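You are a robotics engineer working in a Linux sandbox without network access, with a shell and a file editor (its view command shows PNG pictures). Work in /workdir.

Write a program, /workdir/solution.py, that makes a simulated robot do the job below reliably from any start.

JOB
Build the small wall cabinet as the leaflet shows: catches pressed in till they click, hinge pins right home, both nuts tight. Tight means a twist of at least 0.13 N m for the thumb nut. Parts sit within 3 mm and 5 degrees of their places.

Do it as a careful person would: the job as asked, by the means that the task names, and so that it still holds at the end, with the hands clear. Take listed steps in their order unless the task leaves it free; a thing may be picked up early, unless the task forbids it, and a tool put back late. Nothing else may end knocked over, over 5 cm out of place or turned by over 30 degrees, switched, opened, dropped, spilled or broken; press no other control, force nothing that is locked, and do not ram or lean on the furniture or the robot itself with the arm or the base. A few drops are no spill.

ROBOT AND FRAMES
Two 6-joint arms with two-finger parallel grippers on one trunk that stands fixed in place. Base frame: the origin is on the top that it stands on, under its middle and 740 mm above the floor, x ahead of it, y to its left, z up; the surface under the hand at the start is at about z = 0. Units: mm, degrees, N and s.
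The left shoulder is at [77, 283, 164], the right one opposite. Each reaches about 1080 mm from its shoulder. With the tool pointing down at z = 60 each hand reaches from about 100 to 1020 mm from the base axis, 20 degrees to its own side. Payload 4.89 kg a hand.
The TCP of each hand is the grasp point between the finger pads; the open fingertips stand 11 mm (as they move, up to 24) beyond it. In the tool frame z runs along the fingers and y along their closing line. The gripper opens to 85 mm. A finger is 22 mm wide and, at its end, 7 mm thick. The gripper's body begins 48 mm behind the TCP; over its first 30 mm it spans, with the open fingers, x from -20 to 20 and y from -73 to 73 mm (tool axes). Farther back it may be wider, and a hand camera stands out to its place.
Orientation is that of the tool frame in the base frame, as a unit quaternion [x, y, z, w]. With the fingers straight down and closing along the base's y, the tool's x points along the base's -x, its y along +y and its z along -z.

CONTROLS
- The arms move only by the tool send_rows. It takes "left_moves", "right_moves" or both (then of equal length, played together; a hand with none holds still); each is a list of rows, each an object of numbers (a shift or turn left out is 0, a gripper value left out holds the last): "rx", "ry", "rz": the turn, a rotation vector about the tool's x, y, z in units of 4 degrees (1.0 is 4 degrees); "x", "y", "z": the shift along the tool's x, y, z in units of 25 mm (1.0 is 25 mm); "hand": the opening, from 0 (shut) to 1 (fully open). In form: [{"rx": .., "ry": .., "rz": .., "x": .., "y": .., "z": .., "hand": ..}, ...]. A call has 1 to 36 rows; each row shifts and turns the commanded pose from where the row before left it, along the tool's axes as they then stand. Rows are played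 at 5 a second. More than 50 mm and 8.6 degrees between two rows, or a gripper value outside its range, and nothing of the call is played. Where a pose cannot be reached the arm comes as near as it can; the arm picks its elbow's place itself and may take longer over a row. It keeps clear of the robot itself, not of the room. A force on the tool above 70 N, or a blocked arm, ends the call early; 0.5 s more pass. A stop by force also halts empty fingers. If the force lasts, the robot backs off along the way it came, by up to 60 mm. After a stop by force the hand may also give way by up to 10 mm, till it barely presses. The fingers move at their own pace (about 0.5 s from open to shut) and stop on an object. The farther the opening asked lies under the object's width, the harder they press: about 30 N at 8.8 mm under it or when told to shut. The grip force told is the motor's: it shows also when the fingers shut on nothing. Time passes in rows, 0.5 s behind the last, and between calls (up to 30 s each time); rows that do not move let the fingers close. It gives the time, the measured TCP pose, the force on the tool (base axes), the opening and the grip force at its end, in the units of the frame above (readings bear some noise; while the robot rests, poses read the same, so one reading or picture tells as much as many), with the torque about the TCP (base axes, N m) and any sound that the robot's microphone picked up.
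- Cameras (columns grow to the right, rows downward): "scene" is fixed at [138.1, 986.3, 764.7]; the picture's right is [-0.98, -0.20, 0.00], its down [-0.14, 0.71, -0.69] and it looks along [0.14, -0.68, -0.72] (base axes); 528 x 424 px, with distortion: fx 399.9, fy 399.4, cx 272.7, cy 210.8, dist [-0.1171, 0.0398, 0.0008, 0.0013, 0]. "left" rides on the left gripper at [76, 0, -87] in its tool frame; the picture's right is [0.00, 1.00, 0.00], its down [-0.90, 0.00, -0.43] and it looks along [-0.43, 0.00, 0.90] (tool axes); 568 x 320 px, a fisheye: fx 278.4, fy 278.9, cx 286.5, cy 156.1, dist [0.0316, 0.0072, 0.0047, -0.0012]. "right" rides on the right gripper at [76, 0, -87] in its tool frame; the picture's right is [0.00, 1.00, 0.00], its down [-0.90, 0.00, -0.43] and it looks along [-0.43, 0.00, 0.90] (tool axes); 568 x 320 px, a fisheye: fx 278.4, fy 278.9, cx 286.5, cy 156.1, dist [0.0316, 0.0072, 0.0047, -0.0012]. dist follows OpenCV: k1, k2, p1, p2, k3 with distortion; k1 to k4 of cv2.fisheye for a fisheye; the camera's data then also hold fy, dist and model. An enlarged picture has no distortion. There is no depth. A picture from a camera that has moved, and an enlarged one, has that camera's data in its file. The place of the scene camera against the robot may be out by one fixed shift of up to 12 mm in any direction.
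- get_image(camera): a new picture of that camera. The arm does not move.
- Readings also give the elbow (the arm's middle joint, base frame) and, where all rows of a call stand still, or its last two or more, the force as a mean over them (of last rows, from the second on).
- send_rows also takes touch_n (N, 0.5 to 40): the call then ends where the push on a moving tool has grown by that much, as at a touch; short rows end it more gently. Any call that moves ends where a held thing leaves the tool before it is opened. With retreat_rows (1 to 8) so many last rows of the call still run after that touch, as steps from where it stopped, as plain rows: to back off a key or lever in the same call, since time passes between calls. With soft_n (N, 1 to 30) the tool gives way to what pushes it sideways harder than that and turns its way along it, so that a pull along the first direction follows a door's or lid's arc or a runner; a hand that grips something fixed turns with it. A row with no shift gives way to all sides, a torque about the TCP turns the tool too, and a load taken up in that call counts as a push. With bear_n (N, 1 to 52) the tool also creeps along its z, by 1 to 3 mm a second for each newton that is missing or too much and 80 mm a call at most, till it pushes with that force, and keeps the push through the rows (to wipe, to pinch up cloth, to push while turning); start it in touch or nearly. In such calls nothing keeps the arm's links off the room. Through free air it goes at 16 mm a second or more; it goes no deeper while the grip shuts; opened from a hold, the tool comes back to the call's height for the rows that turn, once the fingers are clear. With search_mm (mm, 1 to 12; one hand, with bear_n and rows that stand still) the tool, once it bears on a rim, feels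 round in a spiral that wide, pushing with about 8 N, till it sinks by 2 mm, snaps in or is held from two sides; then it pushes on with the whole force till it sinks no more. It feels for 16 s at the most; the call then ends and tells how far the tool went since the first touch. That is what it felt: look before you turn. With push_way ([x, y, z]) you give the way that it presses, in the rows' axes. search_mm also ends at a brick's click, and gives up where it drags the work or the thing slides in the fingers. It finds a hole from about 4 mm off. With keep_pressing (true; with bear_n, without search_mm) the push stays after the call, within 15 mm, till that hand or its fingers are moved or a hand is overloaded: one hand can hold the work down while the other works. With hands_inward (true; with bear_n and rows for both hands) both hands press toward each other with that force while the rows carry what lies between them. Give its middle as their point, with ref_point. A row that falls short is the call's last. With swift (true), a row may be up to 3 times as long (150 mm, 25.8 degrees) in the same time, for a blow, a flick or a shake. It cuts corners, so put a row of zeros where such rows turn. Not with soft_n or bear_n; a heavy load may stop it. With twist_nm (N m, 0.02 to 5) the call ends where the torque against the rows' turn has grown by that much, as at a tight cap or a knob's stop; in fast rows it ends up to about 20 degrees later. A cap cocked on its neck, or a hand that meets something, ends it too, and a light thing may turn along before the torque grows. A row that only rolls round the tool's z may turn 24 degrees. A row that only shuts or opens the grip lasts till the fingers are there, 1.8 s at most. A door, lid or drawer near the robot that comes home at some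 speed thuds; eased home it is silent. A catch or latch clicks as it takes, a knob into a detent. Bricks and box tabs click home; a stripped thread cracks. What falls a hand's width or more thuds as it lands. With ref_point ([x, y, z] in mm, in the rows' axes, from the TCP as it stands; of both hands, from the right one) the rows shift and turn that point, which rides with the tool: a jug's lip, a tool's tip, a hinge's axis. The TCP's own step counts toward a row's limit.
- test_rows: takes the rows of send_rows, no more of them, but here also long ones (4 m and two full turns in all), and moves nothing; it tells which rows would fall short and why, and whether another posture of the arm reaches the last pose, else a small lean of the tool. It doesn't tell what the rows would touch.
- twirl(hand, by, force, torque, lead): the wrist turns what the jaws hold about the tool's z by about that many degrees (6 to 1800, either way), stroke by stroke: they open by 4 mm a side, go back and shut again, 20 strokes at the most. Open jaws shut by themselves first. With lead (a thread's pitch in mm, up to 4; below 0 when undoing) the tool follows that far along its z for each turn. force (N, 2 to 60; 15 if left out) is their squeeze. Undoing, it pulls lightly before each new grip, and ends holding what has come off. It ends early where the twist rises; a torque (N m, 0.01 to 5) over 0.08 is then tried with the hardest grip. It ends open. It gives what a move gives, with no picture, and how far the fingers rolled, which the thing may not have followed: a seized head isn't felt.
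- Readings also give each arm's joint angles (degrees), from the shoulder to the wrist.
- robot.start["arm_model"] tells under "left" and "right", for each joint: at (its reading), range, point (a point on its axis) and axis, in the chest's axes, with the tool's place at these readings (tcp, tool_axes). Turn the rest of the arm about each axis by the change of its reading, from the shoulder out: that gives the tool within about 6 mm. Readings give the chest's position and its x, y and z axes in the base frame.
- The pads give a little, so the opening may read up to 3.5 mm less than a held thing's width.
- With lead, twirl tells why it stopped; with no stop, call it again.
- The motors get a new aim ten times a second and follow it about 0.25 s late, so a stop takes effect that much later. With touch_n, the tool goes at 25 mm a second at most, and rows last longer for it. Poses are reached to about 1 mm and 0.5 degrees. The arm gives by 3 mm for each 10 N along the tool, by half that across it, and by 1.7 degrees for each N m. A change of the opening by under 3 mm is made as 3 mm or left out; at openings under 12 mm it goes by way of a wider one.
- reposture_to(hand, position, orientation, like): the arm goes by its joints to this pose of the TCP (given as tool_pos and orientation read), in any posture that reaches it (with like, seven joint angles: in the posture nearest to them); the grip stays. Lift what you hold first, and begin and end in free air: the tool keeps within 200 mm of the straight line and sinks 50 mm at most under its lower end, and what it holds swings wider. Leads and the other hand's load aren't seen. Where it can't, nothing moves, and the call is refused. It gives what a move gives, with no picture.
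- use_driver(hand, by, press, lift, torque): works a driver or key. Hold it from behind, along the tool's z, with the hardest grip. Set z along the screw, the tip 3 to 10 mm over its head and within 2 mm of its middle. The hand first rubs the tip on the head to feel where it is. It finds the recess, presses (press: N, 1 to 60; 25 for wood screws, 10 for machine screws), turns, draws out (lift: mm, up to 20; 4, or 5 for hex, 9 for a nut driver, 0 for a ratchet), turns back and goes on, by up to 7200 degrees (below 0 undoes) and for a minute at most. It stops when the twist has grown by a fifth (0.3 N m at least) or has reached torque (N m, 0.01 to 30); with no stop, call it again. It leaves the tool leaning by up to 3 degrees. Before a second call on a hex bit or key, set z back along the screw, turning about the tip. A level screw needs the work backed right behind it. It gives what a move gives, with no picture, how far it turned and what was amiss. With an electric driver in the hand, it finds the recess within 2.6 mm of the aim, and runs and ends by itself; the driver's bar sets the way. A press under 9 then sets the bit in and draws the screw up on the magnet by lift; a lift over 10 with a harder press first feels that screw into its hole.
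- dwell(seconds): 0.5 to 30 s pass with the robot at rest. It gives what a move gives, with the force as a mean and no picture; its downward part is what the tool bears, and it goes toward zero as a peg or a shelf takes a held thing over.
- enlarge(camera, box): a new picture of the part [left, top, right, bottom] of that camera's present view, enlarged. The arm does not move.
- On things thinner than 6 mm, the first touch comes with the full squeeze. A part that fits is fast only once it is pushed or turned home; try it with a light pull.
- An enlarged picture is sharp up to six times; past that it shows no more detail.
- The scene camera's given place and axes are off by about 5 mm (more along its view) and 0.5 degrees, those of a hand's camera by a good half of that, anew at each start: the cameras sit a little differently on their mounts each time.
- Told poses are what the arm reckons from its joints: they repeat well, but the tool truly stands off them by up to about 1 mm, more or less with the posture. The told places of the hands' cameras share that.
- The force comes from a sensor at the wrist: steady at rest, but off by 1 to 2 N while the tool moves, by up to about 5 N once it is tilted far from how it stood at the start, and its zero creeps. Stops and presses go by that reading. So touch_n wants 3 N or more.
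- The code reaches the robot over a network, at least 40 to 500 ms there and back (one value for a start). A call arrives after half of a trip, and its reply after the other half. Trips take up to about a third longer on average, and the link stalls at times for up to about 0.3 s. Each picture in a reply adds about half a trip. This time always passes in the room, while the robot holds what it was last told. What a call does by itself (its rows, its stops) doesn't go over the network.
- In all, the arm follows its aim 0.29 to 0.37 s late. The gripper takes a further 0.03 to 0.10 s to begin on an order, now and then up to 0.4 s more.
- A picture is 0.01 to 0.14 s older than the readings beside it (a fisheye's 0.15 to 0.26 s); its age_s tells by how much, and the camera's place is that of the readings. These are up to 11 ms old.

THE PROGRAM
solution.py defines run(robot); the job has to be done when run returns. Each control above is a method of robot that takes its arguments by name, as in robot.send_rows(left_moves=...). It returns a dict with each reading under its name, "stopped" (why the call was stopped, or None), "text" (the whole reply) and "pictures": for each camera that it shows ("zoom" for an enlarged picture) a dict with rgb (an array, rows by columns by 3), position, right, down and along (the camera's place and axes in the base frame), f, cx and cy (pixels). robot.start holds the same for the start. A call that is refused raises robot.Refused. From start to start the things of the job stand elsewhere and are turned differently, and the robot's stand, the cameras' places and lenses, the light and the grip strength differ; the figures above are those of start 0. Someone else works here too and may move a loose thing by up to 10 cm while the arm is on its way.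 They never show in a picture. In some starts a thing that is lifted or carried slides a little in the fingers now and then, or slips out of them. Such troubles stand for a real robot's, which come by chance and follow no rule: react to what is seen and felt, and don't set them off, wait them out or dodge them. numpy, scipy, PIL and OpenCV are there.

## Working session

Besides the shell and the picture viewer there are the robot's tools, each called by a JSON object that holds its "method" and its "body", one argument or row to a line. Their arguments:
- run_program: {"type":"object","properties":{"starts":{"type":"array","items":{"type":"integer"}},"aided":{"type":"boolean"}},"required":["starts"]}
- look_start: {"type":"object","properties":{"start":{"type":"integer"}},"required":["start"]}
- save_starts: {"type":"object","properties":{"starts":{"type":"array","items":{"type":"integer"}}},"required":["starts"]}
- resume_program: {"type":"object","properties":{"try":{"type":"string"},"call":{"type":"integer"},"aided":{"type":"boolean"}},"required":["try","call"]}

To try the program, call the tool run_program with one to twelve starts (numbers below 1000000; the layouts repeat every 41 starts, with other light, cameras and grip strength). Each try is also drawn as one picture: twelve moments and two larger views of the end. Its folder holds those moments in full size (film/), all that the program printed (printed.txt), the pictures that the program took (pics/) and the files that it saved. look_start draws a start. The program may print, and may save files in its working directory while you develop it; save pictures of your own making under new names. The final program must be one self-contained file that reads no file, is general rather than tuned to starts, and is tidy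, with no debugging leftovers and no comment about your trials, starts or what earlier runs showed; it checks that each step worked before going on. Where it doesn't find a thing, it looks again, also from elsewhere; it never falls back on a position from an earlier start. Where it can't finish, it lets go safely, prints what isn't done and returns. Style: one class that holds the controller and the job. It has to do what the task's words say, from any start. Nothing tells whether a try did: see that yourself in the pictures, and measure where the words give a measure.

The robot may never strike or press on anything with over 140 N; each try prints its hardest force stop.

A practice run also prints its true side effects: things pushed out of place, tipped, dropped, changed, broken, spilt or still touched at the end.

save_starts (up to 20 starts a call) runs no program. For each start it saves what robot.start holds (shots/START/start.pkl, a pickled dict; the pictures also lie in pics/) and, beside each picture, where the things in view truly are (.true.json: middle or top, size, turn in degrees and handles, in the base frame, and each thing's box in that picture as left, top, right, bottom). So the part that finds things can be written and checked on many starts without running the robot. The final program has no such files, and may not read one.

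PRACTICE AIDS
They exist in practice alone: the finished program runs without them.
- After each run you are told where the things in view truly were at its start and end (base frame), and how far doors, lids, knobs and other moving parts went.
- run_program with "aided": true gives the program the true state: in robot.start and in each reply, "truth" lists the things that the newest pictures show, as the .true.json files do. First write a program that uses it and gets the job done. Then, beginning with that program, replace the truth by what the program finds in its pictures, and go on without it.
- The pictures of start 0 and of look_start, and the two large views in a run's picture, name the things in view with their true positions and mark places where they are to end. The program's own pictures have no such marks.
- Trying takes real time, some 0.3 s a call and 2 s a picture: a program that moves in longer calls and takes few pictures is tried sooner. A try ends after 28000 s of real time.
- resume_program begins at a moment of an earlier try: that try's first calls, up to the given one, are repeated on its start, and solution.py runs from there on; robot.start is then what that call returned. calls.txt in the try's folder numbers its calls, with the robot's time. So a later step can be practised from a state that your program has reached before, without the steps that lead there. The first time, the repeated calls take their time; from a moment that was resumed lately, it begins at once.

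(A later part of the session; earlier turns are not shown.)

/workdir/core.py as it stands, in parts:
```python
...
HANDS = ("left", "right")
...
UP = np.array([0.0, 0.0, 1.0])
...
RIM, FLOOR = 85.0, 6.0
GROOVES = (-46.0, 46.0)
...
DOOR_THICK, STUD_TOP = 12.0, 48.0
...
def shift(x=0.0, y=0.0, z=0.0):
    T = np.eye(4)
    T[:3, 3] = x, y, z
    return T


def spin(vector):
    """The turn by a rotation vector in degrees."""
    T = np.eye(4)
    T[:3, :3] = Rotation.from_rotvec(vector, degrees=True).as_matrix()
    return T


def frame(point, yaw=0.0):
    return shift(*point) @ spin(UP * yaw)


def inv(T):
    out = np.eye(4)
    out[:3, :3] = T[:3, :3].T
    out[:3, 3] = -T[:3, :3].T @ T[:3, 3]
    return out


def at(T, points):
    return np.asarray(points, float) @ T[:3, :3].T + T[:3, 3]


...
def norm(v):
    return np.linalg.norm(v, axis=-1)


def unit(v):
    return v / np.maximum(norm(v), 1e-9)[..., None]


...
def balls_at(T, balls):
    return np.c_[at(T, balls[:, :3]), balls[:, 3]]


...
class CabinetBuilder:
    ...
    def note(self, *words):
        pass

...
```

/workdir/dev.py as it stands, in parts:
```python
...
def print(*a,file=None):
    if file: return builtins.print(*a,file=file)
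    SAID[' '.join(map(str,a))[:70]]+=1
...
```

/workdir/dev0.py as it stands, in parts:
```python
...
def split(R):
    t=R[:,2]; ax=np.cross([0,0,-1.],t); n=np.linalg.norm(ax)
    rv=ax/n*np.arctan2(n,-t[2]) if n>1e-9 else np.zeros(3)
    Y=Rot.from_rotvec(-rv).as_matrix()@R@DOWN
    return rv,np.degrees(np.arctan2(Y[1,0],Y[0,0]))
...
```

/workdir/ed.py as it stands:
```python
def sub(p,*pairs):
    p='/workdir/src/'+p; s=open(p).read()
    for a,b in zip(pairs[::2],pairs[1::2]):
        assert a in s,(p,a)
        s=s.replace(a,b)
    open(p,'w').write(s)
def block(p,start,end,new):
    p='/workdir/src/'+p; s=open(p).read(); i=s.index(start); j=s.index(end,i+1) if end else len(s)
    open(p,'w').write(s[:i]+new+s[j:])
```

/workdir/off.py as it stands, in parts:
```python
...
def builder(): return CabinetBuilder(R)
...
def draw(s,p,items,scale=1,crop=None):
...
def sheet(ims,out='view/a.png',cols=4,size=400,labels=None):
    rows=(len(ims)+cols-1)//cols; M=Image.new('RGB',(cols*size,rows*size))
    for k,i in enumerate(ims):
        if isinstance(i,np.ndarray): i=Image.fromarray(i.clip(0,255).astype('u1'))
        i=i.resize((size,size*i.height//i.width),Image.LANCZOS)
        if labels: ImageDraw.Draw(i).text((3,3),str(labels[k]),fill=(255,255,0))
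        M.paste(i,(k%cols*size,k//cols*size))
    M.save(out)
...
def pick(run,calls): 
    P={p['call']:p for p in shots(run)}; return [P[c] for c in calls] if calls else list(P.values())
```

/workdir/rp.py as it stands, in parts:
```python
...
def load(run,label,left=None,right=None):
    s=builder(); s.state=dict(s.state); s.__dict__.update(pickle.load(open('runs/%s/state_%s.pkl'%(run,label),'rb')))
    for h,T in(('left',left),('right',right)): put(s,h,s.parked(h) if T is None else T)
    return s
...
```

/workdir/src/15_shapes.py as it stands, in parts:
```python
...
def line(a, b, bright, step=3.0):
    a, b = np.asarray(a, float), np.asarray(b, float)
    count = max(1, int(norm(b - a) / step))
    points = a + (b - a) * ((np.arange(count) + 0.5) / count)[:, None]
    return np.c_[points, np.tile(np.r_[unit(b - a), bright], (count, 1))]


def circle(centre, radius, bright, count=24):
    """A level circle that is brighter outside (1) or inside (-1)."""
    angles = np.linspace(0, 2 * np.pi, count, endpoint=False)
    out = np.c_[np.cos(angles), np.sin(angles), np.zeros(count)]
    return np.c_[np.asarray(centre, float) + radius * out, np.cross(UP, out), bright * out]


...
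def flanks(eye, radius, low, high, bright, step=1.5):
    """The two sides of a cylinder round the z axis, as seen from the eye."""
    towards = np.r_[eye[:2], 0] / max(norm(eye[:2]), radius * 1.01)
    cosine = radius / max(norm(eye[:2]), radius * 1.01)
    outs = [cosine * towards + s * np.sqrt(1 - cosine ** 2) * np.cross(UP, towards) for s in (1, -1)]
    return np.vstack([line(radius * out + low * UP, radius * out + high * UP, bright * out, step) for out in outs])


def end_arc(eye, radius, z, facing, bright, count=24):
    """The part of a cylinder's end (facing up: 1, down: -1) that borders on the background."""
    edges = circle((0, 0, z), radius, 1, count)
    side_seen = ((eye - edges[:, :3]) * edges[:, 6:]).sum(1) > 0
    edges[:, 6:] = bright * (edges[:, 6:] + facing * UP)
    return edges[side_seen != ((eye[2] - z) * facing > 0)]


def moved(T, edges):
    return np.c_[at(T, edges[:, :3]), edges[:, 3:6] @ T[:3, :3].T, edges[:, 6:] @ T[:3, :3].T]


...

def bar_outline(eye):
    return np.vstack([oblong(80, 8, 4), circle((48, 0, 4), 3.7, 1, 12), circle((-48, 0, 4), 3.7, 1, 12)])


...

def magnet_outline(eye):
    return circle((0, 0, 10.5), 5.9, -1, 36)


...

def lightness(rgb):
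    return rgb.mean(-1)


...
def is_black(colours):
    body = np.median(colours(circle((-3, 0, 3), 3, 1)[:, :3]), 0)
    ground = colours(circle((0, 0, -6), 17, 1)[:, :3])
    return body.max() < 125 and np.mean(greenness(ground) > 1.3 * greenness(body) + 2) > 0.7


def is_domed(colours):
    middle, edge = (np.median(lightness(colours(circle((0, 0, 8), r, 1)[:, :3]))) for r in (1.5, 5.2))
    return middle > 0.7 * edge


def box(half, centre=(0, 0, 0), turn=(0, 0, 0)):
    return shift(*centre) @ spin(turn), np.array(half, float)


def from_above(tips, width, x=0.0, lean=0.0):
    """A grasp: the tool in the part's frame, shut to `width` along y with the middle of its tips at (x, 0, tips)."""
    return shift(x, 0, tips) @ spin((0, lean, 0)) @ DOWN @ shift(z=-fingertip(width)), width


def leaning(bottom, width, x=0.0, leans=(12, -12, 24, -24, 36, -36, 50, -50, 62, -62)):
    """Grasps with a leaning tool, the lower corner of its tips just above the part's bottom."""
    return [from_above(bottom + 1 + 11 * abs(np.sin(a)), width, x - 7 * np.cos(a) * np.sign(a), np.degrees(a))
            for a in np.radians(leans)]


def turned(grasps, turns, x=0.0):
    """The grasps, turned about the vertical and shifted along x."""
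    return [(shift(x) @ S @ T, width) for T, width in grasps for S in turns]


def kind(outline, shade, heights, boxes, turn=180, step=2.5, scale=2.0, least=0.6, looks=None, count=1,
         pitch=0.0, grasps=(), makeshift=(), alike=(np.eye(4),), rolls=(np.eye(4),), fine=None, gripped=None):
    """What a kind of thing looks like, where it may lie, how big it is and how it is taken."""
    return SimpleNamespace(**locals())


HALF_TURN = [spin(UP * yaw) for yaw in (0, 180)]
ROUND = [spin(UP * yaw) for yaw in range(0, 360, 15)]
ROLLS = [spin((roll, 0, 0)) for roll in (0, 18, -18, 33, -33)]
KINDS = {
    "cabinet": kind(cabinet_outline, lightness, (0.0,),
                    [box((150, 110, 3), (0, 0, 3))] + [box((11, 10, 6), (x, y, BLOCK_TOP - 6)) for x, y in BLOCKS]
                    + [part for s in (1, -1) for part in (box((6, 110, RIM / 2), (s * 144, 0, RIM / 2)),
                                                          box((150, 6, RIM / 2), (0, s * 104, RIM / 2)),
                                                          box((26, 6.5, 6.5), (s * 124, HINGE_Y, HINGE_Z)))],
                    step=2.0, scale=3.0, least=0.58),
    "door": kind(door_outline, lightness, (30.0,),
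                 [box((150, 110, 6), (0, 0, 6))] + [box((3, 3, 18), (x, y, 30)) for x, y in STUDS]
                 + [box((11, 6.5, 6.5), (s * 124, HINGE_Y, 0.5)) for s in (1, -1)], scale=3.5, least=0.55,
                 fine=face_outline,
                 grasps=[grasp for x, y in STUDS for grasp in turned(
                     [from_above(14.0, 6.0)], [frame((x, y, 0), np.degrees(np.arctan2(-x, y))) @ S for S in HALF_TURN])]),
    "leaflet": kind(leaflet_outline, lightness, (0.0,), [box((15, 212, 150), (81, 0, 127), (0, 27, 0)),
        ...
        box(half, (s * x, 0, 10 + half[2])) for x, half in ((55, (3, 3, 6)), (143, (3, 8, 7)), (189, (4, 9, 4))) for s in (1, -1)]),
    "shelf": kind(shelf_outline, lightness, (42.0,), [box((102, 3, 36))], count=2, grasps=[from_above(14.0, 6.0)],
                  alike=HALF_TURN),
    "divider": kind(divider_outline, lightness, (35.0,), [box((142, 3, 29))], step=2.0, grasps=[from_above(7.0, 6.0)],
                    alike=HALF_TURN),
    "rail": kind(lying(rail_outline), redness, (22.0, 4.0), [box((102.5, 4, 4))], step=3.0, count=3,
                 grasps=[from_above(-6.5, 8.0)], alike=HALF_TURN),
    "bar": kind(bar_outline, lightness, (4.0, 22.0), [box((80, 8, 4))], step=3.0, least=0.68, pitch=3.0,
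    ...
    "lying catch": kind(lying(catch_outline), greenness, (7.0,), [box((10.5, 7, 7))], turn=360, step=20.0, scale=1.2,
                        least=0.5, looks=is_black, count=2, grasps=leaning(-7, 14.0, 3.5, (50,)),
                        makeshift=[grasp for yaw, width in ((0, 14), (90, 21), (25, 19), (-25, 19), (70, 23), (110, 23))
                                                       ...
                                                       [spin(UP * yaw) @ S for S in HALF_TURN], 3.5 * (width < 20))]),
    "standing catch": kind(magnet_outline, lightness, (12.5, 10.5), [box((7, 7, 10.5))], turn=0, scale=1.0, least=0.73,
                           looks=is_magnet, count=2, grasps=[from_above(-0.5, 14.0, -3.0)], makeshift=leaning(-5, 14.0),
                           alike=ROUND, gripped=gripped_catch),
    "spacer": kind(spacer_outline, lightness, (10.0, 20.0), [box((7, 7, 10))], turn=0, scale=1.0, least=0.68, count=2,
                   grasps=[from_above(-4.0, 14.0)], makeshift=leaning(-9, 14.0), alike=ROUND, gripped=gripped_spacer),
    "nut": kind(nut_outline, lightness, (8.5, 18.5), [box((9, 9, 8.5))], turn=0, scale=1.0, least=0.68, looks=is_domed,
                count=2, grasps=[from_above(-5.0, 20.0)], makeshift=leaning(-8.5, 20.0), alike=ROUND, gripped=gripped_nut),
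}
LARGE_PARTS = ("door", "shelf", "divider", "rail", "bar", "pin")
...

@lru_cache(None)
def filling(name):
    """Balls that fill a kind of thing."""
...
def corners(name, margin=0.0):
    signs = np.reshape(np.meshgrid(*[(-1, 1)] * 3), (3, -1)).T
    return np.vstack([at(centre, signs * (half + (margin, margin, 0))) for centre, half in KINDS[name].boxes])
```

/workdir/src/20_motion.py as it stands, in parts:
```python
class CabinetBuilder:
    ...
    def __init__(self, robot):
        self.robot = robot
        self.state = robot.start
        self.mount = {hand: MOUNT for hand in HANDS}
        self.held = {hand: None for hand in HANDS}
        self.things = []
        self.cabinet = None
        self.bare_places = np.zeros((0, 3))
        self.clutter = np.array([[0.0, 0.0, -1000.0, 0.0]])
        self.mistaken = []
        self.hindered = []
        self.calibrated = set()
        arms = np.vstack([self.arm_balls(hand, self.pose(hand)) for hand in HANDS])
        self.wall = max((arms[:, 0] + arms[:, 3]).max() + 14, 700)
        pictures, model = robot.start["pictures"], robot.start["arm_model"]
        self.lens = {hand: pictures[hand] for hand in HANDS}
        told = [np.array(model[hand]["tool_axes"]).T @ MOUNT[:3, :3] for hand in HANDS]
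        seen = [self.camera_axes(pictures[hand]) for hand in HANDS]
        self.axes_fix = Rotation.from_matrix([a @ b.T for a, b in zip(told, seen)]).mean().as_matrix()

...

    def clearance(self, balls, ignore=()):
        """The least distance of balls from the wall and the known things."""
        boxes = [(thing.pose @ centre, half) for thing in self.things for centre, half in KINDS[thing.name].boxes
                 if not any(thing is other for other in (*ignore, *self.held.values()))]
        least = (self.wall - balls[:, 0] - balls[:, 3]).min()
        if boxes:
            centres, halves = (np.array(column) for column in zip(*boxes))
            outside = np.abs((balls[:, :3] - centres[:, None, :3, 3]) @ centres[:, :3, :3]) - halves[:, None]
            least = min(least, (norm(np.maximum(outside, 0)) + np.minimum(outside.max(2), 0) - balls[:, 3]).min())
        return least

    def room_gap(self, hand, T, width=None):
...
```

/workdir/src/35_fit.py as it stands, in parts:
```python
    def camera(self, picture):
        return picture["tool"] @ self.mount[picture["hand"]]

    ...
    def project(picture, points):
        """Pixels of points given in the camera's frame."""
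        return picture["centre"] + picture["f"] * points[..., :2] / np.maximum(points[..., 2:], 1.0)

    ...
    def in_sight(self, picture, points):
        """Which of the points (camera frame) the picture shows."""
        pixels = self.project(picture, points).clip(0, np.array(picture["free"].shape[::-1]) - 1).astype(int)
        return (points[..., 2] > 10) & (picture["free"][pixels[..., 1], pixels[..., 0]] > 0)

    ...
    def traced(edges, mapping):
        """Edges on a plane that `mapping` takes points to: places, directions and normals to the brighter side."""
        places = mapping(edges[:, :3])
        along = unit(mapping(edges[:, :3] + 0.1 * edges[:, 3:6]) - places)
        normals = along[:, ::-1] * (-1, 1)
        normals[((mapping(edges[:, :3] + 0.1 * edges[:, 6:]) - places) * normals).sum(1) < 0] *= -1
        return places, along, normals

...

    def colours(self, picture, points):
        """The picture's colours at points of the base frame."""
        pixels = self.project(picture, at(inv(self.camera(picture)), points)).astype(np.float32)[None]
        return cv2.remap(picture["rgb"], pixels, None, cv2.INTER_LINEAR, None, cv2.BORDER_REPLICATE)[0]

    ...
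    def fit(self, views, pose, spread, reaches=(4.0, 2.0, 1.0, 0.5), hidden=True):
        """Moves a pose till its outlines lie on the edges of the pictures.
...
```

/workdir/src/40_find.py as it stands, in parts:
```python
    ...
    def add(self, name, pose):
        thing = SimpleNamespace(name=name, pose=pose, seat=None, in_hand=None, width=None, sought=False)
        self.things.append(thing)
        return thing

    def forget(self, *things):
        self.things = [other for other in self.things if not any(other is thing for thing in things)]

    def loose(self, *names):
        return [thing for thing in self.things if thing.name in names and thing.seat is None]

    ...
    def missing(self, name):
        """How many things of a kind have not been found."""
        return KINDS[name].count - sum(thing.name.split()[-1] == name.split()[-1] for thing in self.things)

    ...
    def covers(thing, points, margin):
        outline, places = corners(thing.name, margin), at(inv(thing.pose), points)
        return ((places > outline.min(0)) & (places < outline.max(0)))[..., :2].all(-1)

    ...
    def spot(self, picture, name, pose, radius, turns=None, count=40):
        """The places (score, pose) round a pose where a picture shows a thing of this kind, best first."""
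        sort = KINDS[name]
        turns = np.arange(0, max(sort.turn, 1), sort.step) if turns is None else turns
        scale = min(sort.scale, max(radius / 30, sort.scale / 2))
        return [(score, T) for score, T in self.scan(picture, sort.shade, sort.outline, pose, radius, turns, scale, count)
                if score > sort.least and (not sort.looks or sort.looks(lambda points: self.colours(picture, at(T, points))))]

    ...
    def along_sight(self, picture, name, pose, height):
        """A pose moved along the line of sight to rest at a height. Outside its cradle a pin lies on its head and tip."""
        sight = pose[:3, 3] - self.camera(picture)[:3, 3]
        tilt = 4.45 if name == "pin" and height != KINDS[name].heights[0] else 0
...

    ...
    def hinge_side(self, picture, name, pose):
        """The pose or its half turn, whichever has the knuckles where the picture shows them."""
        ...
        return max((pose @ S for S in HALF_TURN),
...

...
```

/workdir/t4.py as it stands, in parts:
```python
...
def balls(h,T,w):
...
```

View /workdir/view/a.png

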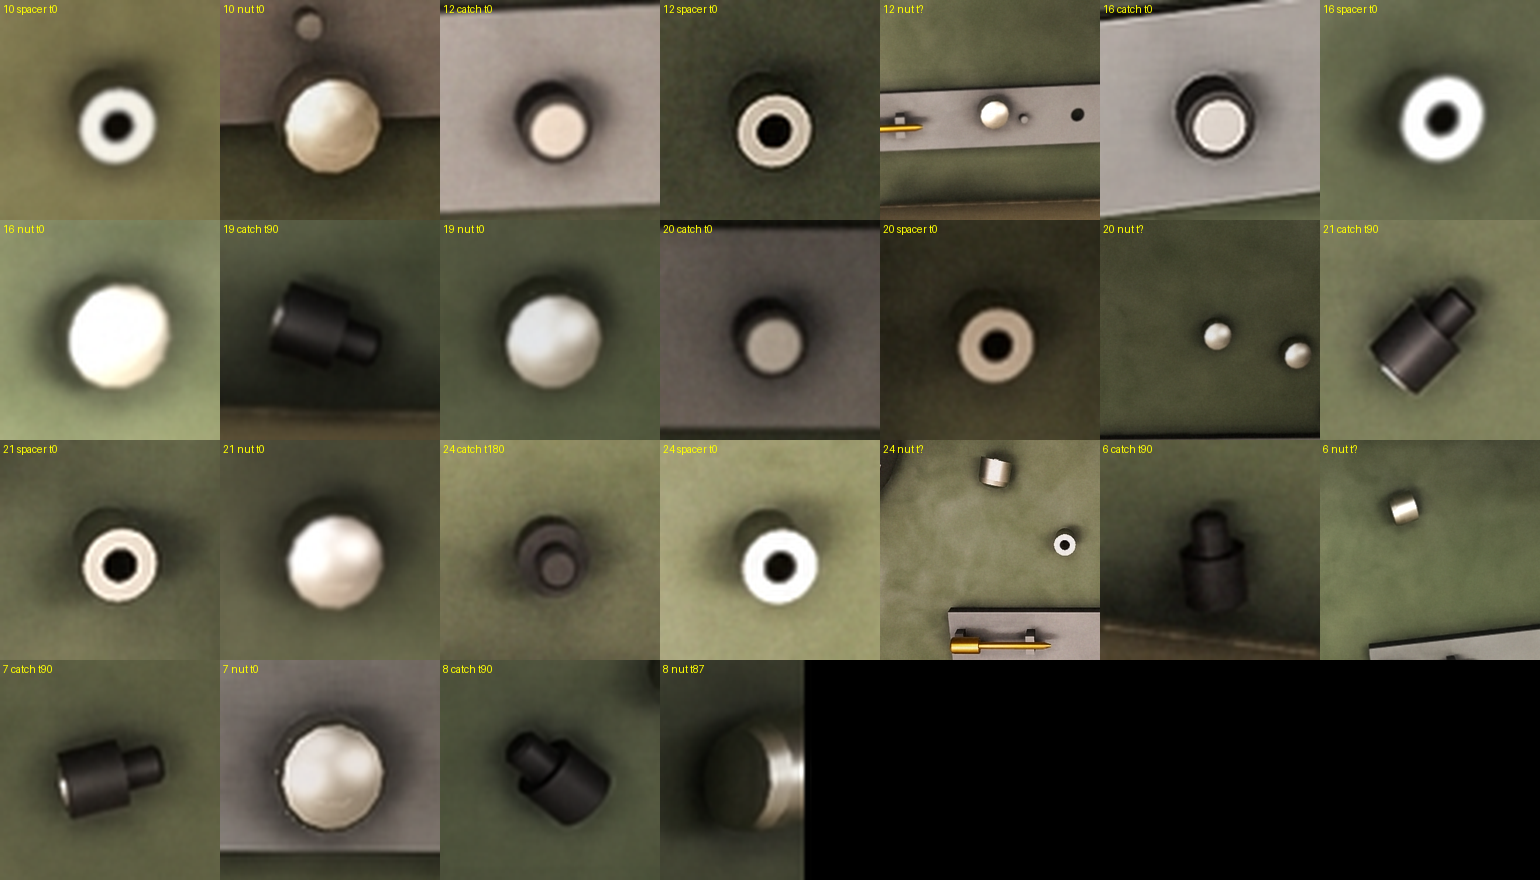

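View /workdir/view/b.png

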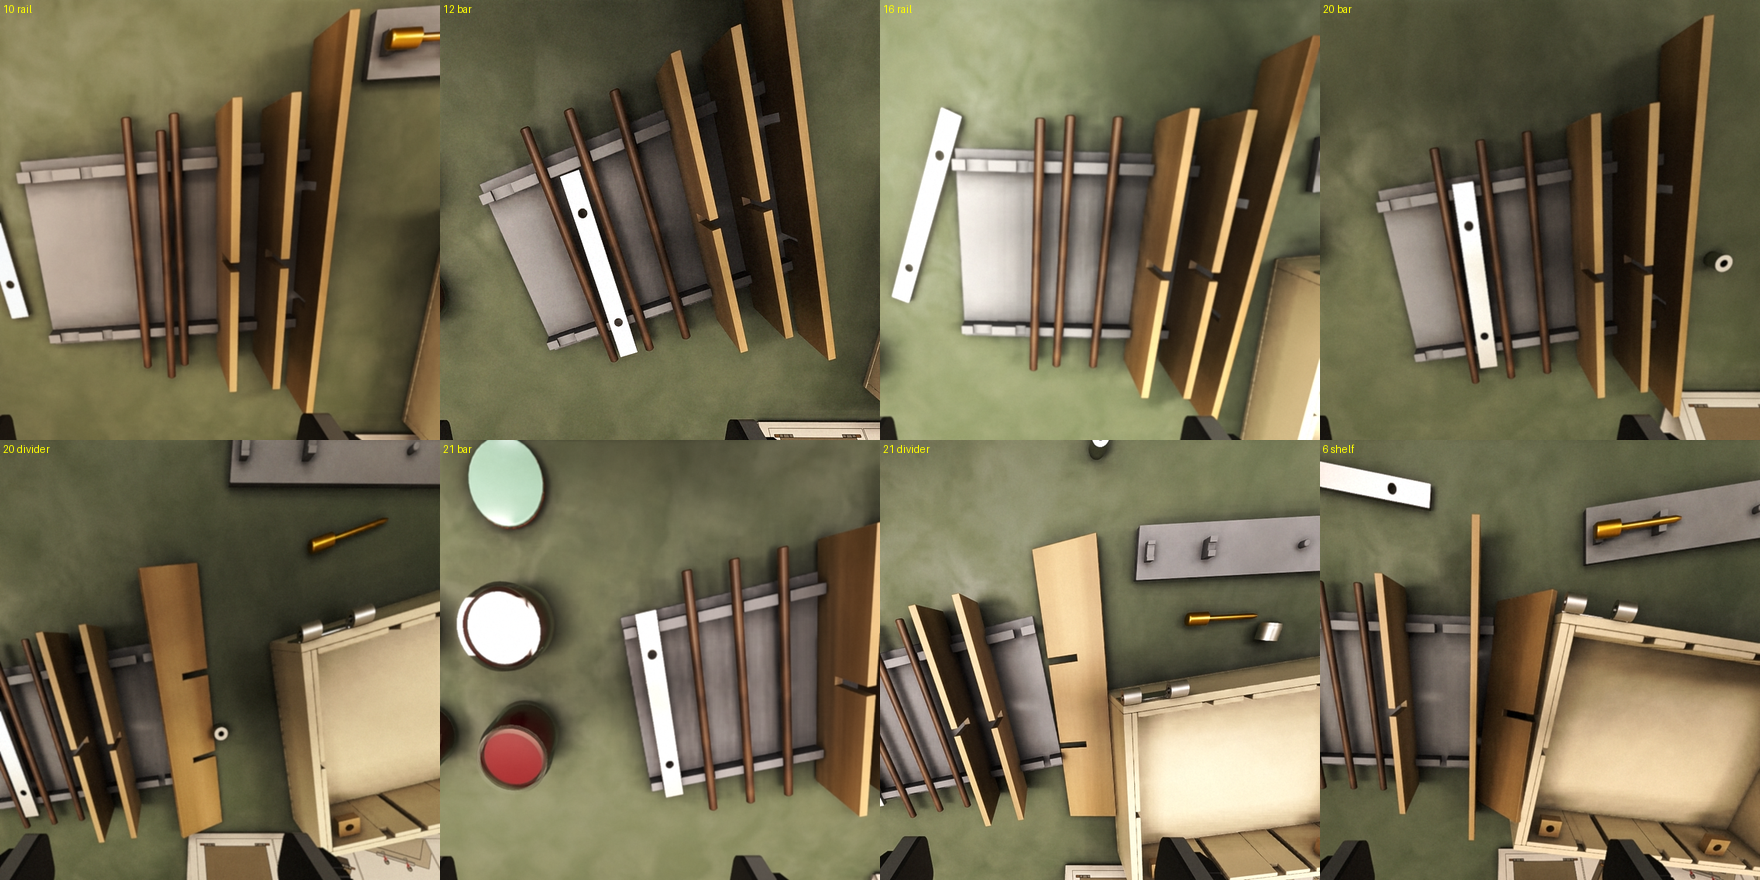

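```bash
cd /workdir && cat > e.py <<'E'
from ed import *
sub('15_shapes.py',
'''def bar_outline(eye):''','''def board_outline(length, height, slots, depth):
    """A whole board from any side; its slots reach over a span of z."""
    def outline(eye):
        edges = [line((x + s * 3.4, 3 * np.sign(eye[1]), depth[0]), (x + s * 3.4, 3 * np.sign(eye[1]), depth[1]), (s, 0, 0), 2.0)
                 for x in slots for s in (1, -1)]
        for a, b in product((1, -1), (1, -1)):
            if (eye[1] * a > 3) != (eye[2] * b > height):
                edges.append(line((-length, 3 * a, height * b), (length, 3 * a, height * b), (0, -a, -b), 4.0))
            if (eye[1] * a > 3) != (eye[0] * b > length):
                edges.append(line((length * b, 3 * a, -height), (length * b, 3 * a, height), (-b, -a, 0), 2.5))
        return np.vstack(edges)
    return outline


def roller_outline(radius, low, high):
    """A shiny round part on its side: it gleams along its top."""
    def outline(eye):
        top = unit(unit(eye * (0, 1, 1)) + UP)
        across = np.cross((1, 0, 0), top)
        edges = [line(0.8 * radius * s * across + (low + 1, 0, 0), 0.8 * radius * s * across + (high - 1, 0, 0),
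                      -s * across, 1.0) for s in (1, -1)]
        rim = [radius * (np.cos(a) * top + np.sin(a) * across) for a in np.linspace(-0.7, 0.7, 15)]
        edges += [line(a + (x, 0, 0), b + (x, 0, 0), (-x, 0, 0)) for a, b in zip(rim, rim[1:]) for x in (low, high)]
        return np.vstack(edges)
    return outline


def bar_outline(eye):''',
'''def magnet_outline(eye):''','''def upturned_catch_outline(eye):
    return np.vstack([flanks(eye, 7, -9, 1, 1), end_arc(eye, 7, 1.5, 1, 1, 32), end_arc(eye, 7, -9.5, -1, 1, 32)])


def magnet_outline(eye):''',
'''def lightness(rgb):''','''def upturned_nut_outline(eye):
    return np.vstack([circle((0, 0, 8.5), 9.7, -1, 36), circle((0, 0, 8.5), 3, 1, 18)])


def lightness(rgb):''',
'''def is_domed(colours):''','''def is_black_on_top(colours):
    return is_black(lambda points: colours(points + (3, 0, 2)))


def is_domed(colours):''',
'''alike=(np.eye(4),), rolls=(np.eye(4),), fine=None, gripped=None):
    """What a kind of thing looks like, where it may lie, how big it is and how it is taken."""''',
'''alike=(np.eye(4),), rolls=(np.eye(4),), fine=None, gripped=None,
         before=None, slants=(0,)):
    """What a kind of thing looks like, where it may lie, how big it is, how it is taken, and what lie it is turned from."""''',
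'''count=2, grasps=[from_above(14.0, 6.0)],
                  alike=HALF_TURN),''','''count=2, grasps=[from_above(14.0, 6.0)],
                  alike=HALF_TURN, before="fallen shelf"),
    "fallen shelf": fallen_board(102, 36, (0,), (-5, 35), (55, 70, 88), 2),''',
'''grasps=[from_above(7.0, 6.0)],
                    alike=HALF_TURN),''','''grasps=[from_above(7.0, 6.0)],
                    alike=HALF_TURN, before="fallen divider"),
    "fallen divider": fallen_board(142, 29, GROOVES, (-28, 0), (64, 80, 100, 125), 1),''',
'''ROLLS = [spin((roll, 0, 0)) for roll in (0, 18, -18, 33, -33)]
''','''ROLLS = [spin((roll, 0, 0)) for roll in (0, 18, -18, 33, -33)]


def fallen_board(length, height, slots, depth, offsets, count):
    """It is taken by its top, or else across its width at these offsets from its middle."""
    flat = [spin((roll, 0, 0)) @ S for roll in (90, -90) for S in HALF_TURN]
    return kind(board_outline(length, height, slots, depth), yellowness, (20.0,), [box((length, 3, height))], scale=3.0,
                least=0.45, count=count, slants=[s * slant for slant in (22, 38, 54, 72, 90, 105) for s in (1, -1)],
                grasps=[from_above(height - deep, 6.0, x) for deep in (20, 9) for x in (0, 35, -35, 75, -75)], alike=HALF_TURN,
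                makeshift=[grasp for x in offsets for s in (1, -1) for tips in (-8.0, -2.2)
                           for grasp in turned([from_above(tips, 2.0 * height)], flat, s * x)])


''',
'''grasps=[from_above(-6.5, 8.0)], alike=HALF_TURN),''',
'''grasps=[from_above(tips, 8.0, x) for x in (0, 30, -30) for tips in (-6.5, -3.0)], alike=HALF_TURN,
                 makeshift=[grasp for x in (0, 40, -40, 90, -90) for grasp in turned([from_above(-3.0, 8.0)], ROLLS, x)],
                 rolls=ROLLS[:1]),''',
'''looks=is_black, count=2, grasps=leaning(-7, 14.0, 3.5, (50,)),''','''looks=is_black, count=2, grasps=leaning(-7, 14.0, 3.5, (50,)), before="upturned catch",''',
'''    "standing catch": kind(''','''    "upturned catch": kind(upturned_catch_outline, greenness, (10.5,), [box((7, 7, 10.5))], turn=0, scale=1.0, least=0.5,
                           looks=is_black_on_top, count=2, grasps=leaning(-10.5, 14.0, 1.4, (50,)), alike=ROUND,
                           makeshift=[from_above(-8.0, 14.0)] + leaning(-10.5, 14.0)),
    "standing catch": kind(''',
'alike=ROUND, gripped=gripped_catch),','alike=ROUND, gripped=gripped_catch, before="lying catch"),',
'''alike=ROUND, gripped=gripped_spacer),''','''alike=ROUND, gripped=gripped_spacer,
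                   before="lying spacer"),
    "lying spacer": kind(roller_outline(7, -10, 10), lightness, (7.0, 17.0), [box((10, 7, 7))], step=12.0, scale=1.0, count=2,
                         grasps=leaning(-7, 14.0, 3.5, (50,)), makeshift=any_way(-7, 14, 20), alike=HALF_TURN),''',
'''alike=ROUND, gripped=gripped_nut),
}''','''alike=ROUND, gripped=gripped_nut,
                before="lying nut"),
    "lying nut": kind(roller_outline(9.8, -8.5, 7.5), lightness, (9.7, 19.7), [box((8.5, 9.7, 9.7))], turn=360, step=12.0,
                      scale=1.0, count=2, grasps=leaning(-9.7, 20.0, 4.1, (50,)), makeshift=any_way(-9.7, 20, 17),
                      before="upturned nut"),
    "upturned nut": kind(upturned_nut_outline, lightness, (8.5, 18.5), [box((9, 9, 8.5))], turn=0, scale=1.0, least=0.68,
                         count=2, grasps=leaning(-8.5, 20.0, 2.9, (50,)), alike=ROUND,
                         makeshift=[from_above(-5.0, 20.0)] + leaning(-8.5, 20.0)),
}''',
'''def kind(outline''','''def any_way(bottom, across, along):
    """Grasps for a round part that lies along x: across it, or from end to end."""
    return [grasp for yaw, width in ((0, across), (90, along))
            for grasp in turned([from_above(bottom + 1.2, width)] + leaning(bottom, width), [spin(UP * yaw) @ S for S in HALF_TURN])]


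def kind(outline''',
'''@lru_cache(None)
def filling''','''def lies_of(name):
    """The kinds that are the same part in its different lies."""
    return [other for other in KINDS if other.split()[-1] == name.split()[-1]]


@lru_cache(None)
def filling''')
sub('15_shapes.py',''',
                 rolls=ROLLS[:1]),''','),')
sub('20_motion.py','''    def clearance(self, balls, ignore=()):
        """The least distance of balls from the wall and the known things."""''','''    def distances(self, balls, ignore=()):
        """How far each ball is from the wall and the known things."""''',
'''        least = (self.wall - balls[:, 0] - balls[:, 3]).min()
''','''        least = self.wall - balls[:, 0]
''',
'''            least = min(least, (norm(np.maximum(outside, 0)) + np.minimum(outside.max(2), 0) - balls[:, 3]).min())
        return least
''','''            least = np.minimum(least, (norm(np.maximum(outside, 0)) + np.minimum(outside.max(2), 0)).min(0))
        return least - balls[:, 3]

    def clearance(self, balls, ignore=()):
        return self.distances(balls, ignore).min()
''',
'''        self.hindered = []
''','''        self.hindered = []
        self.lost = {}
        self.slots = {}
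''')
sub('35_fit.py','''    def colours(self''','''    def support(self, picture, name, pose, blur=1.2):
        """How well a picture's edges follow the outline of a thing at a pose, up to 1."""
        sort = KINDS[name]
        if (sort.shade, blur) not in picture:
            image = cv2.GaussianBlur(sort.shade(picture["rgb"]), (0, 0), blur)
            slope = np.dstack(np.gradient(image)[::-1])
            picture[sort.shade, blur] = slope / (norm(slope) + (0.025 * np.abs(image) + 0.9) / blur)[..., None]
        T = inv(self.camera(picture)) @ pose
        edges = moved(T, sort.outline(inv(T)[:3, 3]))
        seen = edges[self.in_sight(picture, edges[:, :3])]
        pixels, _, normals = self.traced(seen, lambda points: self.project(picture, points))
        columns, rows = pixels.round().astype(int).T
        return (picture[sort.shade, blur][rows, columns] * normals).sum() / (
            0.2 * len(edges) + 0.8 * max(len(seen), 0.4 * len(edges)))

    def colours(self''')
sub('40_find.py','width=None, sought=False)','width=None, sought=False, views=None)')
open('src/45_drop.py','w').write('''
    # ------------------------------------------------------------------ finding what has dropped

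    def agreement(self, pictures, name, pose, blur=1.2):
        """How well the pictures agree on a thing at a pose. It may be hidden in all but two."""
        supports = sorted([self.support(picture, name, pose, blur) for picture in pictures] + [0.2, 0.2], reverse=True)
        return np.dot(supports[:3], (0.35, 0.5, 0.15))

    def look_alikes(self, picture, name, pose):
        """Poses, higher or lower and tilted, in which a thing would look much the same in a picture."""
        eye, half = self.camera(picture)[:3, 3], corners(name)[:, 0].max()
        ends = at(pose, [(-half, 0, 0), (half, 0, 0)])
        for rise, tilt in product(range(-48, 49, 6), (0, 0.1, -0.1, 0.22, -0.22, 0.38, -0.38) if half > 30 else (0,)):
            heights = ends[:, 2:] + rise + [[-tilt * half], [tilt * half]]
            if heights.min() > -3:
                a, b = eye + (ends - eye) * (heights - eye[2]) / (ends[:, 2:] - eye[2])
                yield shift(*(a + b) / 2) @ spin(np.degrees(np.cross(pose[:3, 0], unit(b - a)))) @ shift(*-pose[:3, 3]) @ pose

    def fit_freely(self, pictures, name, pose, reaches):
        """Fits a thing at any height, and a long one at any tilt, to several pictures."""
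        sort, (length, width, height) = KINDS[name], corners(name).max(0)
        spread = (4, 4, 4, 4 * (max(width, height) > 15), 4 * (length > 30), 4 * bool(sort.turn))
        return self.fit([(picture, sort.shade, sort.outline) for picture in pictures], pose, spread, reaches)[0]

    def sightings(self, picture, name):
        """Where one picture seems to show a thing, on the table or up on the cabinet: (score, pose)."""
        sort, middle = KINDS[name], at(picture["tool"], (-20, 0, 0))[:2]
        reach = 0.7 * self.camera(picture)[2, 3]
        levels = [8] + [top for thing in self.things if thing.name in ("cabinet", "door") and name != "door"
                        for top in [thing.pose[2, 3] + (DOOR_THICK if thing.name == "door" else RIM)]
                        if self.covers(thing, np.r_[middle, 0], 120)]
        for level, slant in product(levels, sort.slants):
            pose = frame((*middle, level + min(sort.heights) - 5)) @ spin((slant, 0, 0))
            yield from self.spot(picture, name, pose, reach, count=12 // len(sort.slants) + 2)

    def rest_on_level(self, picture, name, pose):
        """The pose made exact if it is close to lying flat on a known surface; else None."""
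        sort = KINDS[name]
        levels = [FLOOR, 10.0] + [door.pose[2, 3] + DOOR_THICK for door in self.things if door.name == "door"]
        rests = [self.along_sight(picture, name, pose, height)
                 for height in (*sort.heights, *(min(sort.heights) + level for level in levels if corners(name).max() < 30))]
        misses = [np.abs(at(T, corners(name)) - at(pose, corners(name)))[:, 2].max() for T in rests]
        return rests[np.argmin(misses)] if min(misses) < 3 and len(sort.slants) == 1 else None

    def find_dropped(self, part, pictures):
        """Adds the missing things of a part, in whatever lie and at whatever height the pictures agree on."""
        fixtures, found = self.loose("rack", "strip"), []

        def is_free(name, pose):
            return np.median(self.distances(balls_at(pose, filling(name) * (1, 1, 1, 0)), fixtures)) > 2

        for name in lies_of(part):
            sightings = [(score, picture, T) for picture in pictures for score, T in self.sightings(picture, name)]
            tried = []
            for _, picture, T in sorted(sightings, key=lambda sighting: -sighting[0]):
                if len(tried) < 16 and not any(other is picture and norm((T - U)[:2, 3]) < 7 for other, U in tried):
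                    tried.append((picture, T))
                    near = [other for other in pictures if norm((other["tool"] - T)[:2, 3]) < 0.8 * other["tool"][2, 3] + 60]
                    T = max(self.look_alikes(picture, name, T), key=lambda U: self.agreement(near, name, U, 2.5))
                    views = sorted(near, key=lambda other: -self.support(other, name, T, 2.5))[:3]
                    T = self.fit_freely(views, name, T, (8, 5, 3, 1.5, 1) if corners(name).max() > 30 else (2, 1))
                    merit = self.agreement(near, name, T) - 0.15 * sum(
                        other == name and norm(place - T[:2, 3]) < 12 for other, place in self.mistaken)
                    found.append((merit, name, T, [view for view in views if self.support(view, name, T) > 0.35]))
        self.note("dropped?", *["%s %.2f %s" % (n, m, T[:3, 3].round()) for m, n, T, _ in sorted(found, key=lambda entry: -entry[0]) if is_free(n, T)][:6])
        for merit, name, T, views in sorted(found, key=lambda entry: -entry[0]):
            if merit > 0.52 and self.missing(name) and is_free(name, T):
                rest = self.rest_on_level(views[0], name, T)
                pose = T if rest is None else rest
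                thing = self.add(name, self.hinge_side(views[0], name, pose) if name == "door" else pose)
                thing.views = views if rest is None else []
''')
E
PYTHONPATH=. python3 e.py && ./build.sh && cat > dt.py <<'E'
"""offline test of find_dropped on run 027"""
from off import *
import time
C=pickle.load(open('cases.pkl','rb')); want=sys.argv[1].split(','); only=sys.argv[2].split(',') if len(sys.argv)>2 else None
ims=[];labs=[]
for r,n,pl,calls,T in C:
    if n not in want or only and r[14:] not in only: continue
    ps=pick(r,calls); s=builder(); s.calibrated=set(HANDS)
    for p in ps: s.mount[p['hand']]=p['mount']
    for nm,pose,seat,ih,held in ps[0]['things']: s.add(nm,pose)
    part={'catch':'standing catch'}.get(n,n); notes=[]; s.note=lambda *w:notes.append(w)
    s.forget(*[t for t in s.loose(*lies_of(part)) if norm((t.pose[:3,3]-pl)[:2])<100])
    k=len(s.things); t0=time.time(); s.find_dropped(part,ps)
    print(r[14:],n,[(t['centre'],t['tilt']) for t in T],'%.0fs'%(time.time()-t0),'=>',[(t.name,t.pose[:3,3].round().tolist(),len(t.views)) for t in s.things[k:]],'\n     ',*notes[0][1:5],sep=' ',flush=True)
    ims.append(draw(s,ps[0],[(t.pose,KINDS[t.name].outline,(255,0,255)) for t in s.things[k:]],2)); labs.append(r[14:]+' '+n)
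sheet(ims,'view/%s.png'%want[0],cols=5,size=380,labels=labs)
E
(python3 dt.py catch,spacer > o1.txt 2>&1 & python3 dt.py nut,pin > o2.txt 2>&1; wait); cat o1.txt o2.txt | sed 's/\.0\b//g; s/standing/st/g; s/upturned/up/g' | cut -c1-200
```

```text
10 spacer [([172, 17, 10], 0)] 3s => [('spacer', [173, 17, 10], 0)] 
      spacer 0.80 [172.  16.  12.] spacer 0.80 [172.  16.  12.] lying spacer 0.56 [226.  33.   5.] lying spacer 0.56 [226.  33.   5.]
12 catch [([237, 143, 12], 0)] 4s => [('st catch', [238, 143, 10], 0)] 
      st catch 0.80 [238. 142.  10.] st catch 0.79 [238. 142.   8.] lying catch 0.47 [298.  26.  89.] lying catch 0.46 [362.  -8.  39.]
12 spacer [([168, 143, 10], 0)] 3s => [('spacer', [169, 142, 10], 0)] 
      spacer 0.83 [169. 142.   9.] spacer 0.83 [169. 142.  10.] lying spacer 0.57 [220. 314.   1.] lying spacer 0.51 [219. 273.  64.]
16 catch [([239, -97, 12], 0)] 4s => [('st catch', [239, -97, 10], 0)] 
      st catch 0.75 [239. -97.   9.] st catch 0.74 [239. -97.   9.] st catch 0.46 [ 119. -166.   73.] st catch 0.46 [ 118. -150.   62.]
16 spacer [([153, 87, 10], 0)] 5s => [('spacer', [153, 87, 10], 0)] 
      spacer 0.80 [153.  86.  13.] spacer 0.80 [152.  86.  13.] spacer 0.80 [152.  86.  13.] lying spacer 0.54 [205.  72.   5.]
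19 catch [([284, 86, 7], 90)] 4s => [('lying catch', [284, 85, 7], 0)] 
      lying catch 0.64 [284.  85.   6.] lying catch 0.64 [284.  85.   6.] lying catch 0.46 [344. -18.   9.] st catch 0.43 [183. 145. 116.]
20 catch [([215, 190, 12], 0)] 3s => [('st catch', [216, 189, 7], 2)] 
      st catch 0.80 [216. 189.   7.] st catch 0.80 [216. 189.   7.] st catch 0.46 [166. 263.  80.] lying catch 0.45 [214. 369.  -2.]
20 spacer [([451, -42, 10], 0)] 3s => [('spacer', [451, -42, 10], 0)] 
      spacer 0.82 [451. -43.  11.] spacer 0.82 [451. -43.  11.] lying spacer 0.47 [ 460. -164.   82.] spacer 0.44 [442. -36.  48.]
21 catch [([130, 118, 7], 90)] 3s => [('lying catch', [131, 117, 7], 0), ('lying catch', [144, 186, 7], 0)] 
      lying catch 0.74 [131. 117.   7.] lying catch 0.74 [131. 117.   7.] lying catch 0.66 [144. 186.   7.] lying catch 0.65 [144. 186.   7.]
21 spacer [([538, 367, 10], 0)] 3s => [('spacer', [538, 367, 10], 0)] 
      spacer 0.82 [538. 367.  10.] spacer 0.82 [538. 367.  10.] spacer 0.82 [538. 367.  10.] spacer 0.82 [538. 367.  10.]
24 catch [([358, -160, 10], 180)] 4s => [('up catch', [359, -160, 10], 0)] 
      up catch 0.69 [ 359. -160.   12.] lying catch 0.52 [411.  -9.  -4.] lying catch 0.49 [ 411. -290.   -3.] lying catch 0.48 [ 411. -294.   -2.]
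24 spacer [([126, -58, 10], 0)] 2s => [('spacer', [126, -58, 10], 0)] 
      spacer 0.80 [126. -58.  10.] spacer 0.80 [126. -58.  10.] spacer 0.80 [126. -58.  10.] lying spacer 0.55 [203.  61.   7.]
6 catch [([327, 140, 7], 90)] 4s => [('lying catch', [328, 141, 7], 0)] 
      lying catch 0.58 [328. 141.   7.] lying catch 0.54 [336. 142.   6.] lying catch 0.54 [336. 142.   6.] lying catch 0.47 [209. 248.  21.]
7 catch [([124, 191, 7], 90)] 2s => [('lying catch', [125, 191, 7], 0), ('lying catch', [116, 101, 7], 0)] 
      lying catch 0.71 [125. 191.   5.] lying catch 0.71 [125. 191.   5.] lying catch 0.67 [117. 101.   5.] lying catch 0.59 [211.  -6.  16.]
7 spacer [([119, 44, 10], 0)] 2s => [('spacer', [119, 44, 10], 0)] 
      spacer 0.82 [119.  44.   9.] spacer 0.82 [119.  44.   9.] lying spacer 0.58 [205. -18.   3.] lying spacer 0.58 [204. -18.   3.]
8 catch [([156, -60, 7], 90)] 3s => [('lying catch', [156, -60, 7], 0)] 
      lying catch 0.74 [156. -60.   7.] lying catch 0.74 [156. -60.   7.] up catch 0.61 [158. -58.  12.] lying catch 0.57 [ 212. -168.   16.]
8 spacer [([134, -34, 10], 0)] 2s => [('spacer', [135, -35, 10], 0)] 
      spacer 0.82 [134. -34.  11.] spacer 0.82 [134. -34.  11.] lying spacer 0.56 [ 204. -218.    4.] lying spacer 0.54 [ 202. -215.   10.]
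10 nut [([245, 284, 19], 0)] 7s => [('nut', [246, 284, 18], 0)] 
      nut 0.81 [246. 284.  18.] nut 0.81 [246. 284.  18.] nut 0.81 [246. 284.  18.] lying nut 0.69 [248. 283.  17.]
10 pin [([237, 63, 24], 90)] 2s => [('pin', [237, 63, 24], 0)] 
      pin 0.77 [237.  63.  24.] pin 0.76 [237.  63.  26.] pin 0.75 [235.  62.  33.]
12 nut [] 5s => [('nut', [234, 46, 18], 0)] 
      nut 0.76 [235.  47.  17.] nut 0.76 [235.  47.  17.] lying nut 0.65 [236.  47.  17.] lying nut 0.64 [236.  47.  17.]
12 pin [([232, 285, 24], 90)] 4s => [('pin', [232, 285, 24], 0)] 
      pin 0.80 [232. 285.  24.] pin 0.77 [230. 286.  32.] pin 0.77 [230. 286.  32.] pin 0.77 [230. 286.  32.]
16 nut [([139, -23, 9], 0)] 5s => [('nut', [139, -23, 8], 0), ('lying nut', [233, 77, 2], 2)] 
      nut 0.79 [139. -23.  10.] nut 0.79 [139. -23.  10.] lying nut 0.66 [140. -23.   8.] lying nut 0.64 [140. -23.  10.]
16 pin [([221, 45, 24], 90)] 5s => [('pin', [221, 45, 27], 2)] 
      pin 0.77 [221.  45.  27.] pin 0.77 [221.  45.  25.] pin 0.77 [221.  45.  26.] pin 0.74 [219.  46.  33.]
19 nut [([143, 10, 9], 0)] 2s => [('nut', [144, 10, 8], 0)] 
      nut 0.80 [143.  10.   9.] nut 0.80 [143.  10.   9.] lying nut 0.69 [145.   9.   9.] lying nut 0.69 [145.   9.   8.]
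19 pin [([215, 283, 24], 90)] 5s => [('pin', [216, 283, 24], 0)] 
      pin 0.80 [216. 283.  24.] pin 0.80 [216. 283.  24.] pin 0.76 [214. 284.  32.] pin 0.76 [214. 284.  33.]
20 nut [] 2s => [('nut', [115, 175, 8], 0), ('nut', [129, 233, 8], 0)] 
      nut 0.80 [115. 176.   7.] nut 0.80 [115. 176.   7.] nut 0.79 [129. 233.   7.] nut 0.79 [129. 233.   7.]
20 pin [([267, 82, 5], 86)] 4s => [('pin', [268, 81, 5], 0)] 
      pin 0.77 [267.  81.   6.] pin 0.77 [267.  81.   6.] pin 0.71 [266.  79.  17.] pin 0.33 [254.  90.  71.]
21 nut [([138, 242, 9], 0)] 2s => [('nut', [138, 242, 8], 0)] 
      nut 0.80 [139. 242.   8.] nut 0.80 [139. 242.   8.] lying nut 0.70 [140. 241.   7.] lying nut 0.69 [140. 241.   7.]
21 pin [([284, 87, 5], 86)] 4s => [('pin', [284, 87, 7], 2)] 
      pin 0.78 [284.  87.   7.] pin 0.76 [282.  86.  15.] pin 0.75 [281.  85.  20.] pin 0.65 [280.  87.  25.]
Traceback (most recent call last):
  File "/workdir/dt.py", line 13, in <module>
    k=len(s.things); t0=time.time(); s.find_dropped(part,ps)
                                     ~~~~~~~~~~~~~~^^^^^^^^^
  File "/workdir/core.py", line 1350, in find_dropped
    T = max(self.look_alikes(picture, name, T), key=lambda U: self.agreement(near, name, U, 2.5))
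  File "/workdir/core.py", line 1350, in <lambda>
    T = max(self.look_alikes(picture, name, T), key=lambda U: self.agreement(near, name, U, 2.5))
                                                              ~~~~~~~~~~~~~~^^^^^^^^^^^^^^^^^^^^
  File "/workdir/core.py", line 1298, in agreement
    return np.dot(supports[:3], (0.35, 0.5, 0.15))
           ~~~~~~^^^^^^^^^^^^^^^^^^^^^^^^^^^^^^^^^
ValueError: shapes (2,) and (3,) not aligned: 2 (dim 0) != 3 (dim 0)
```

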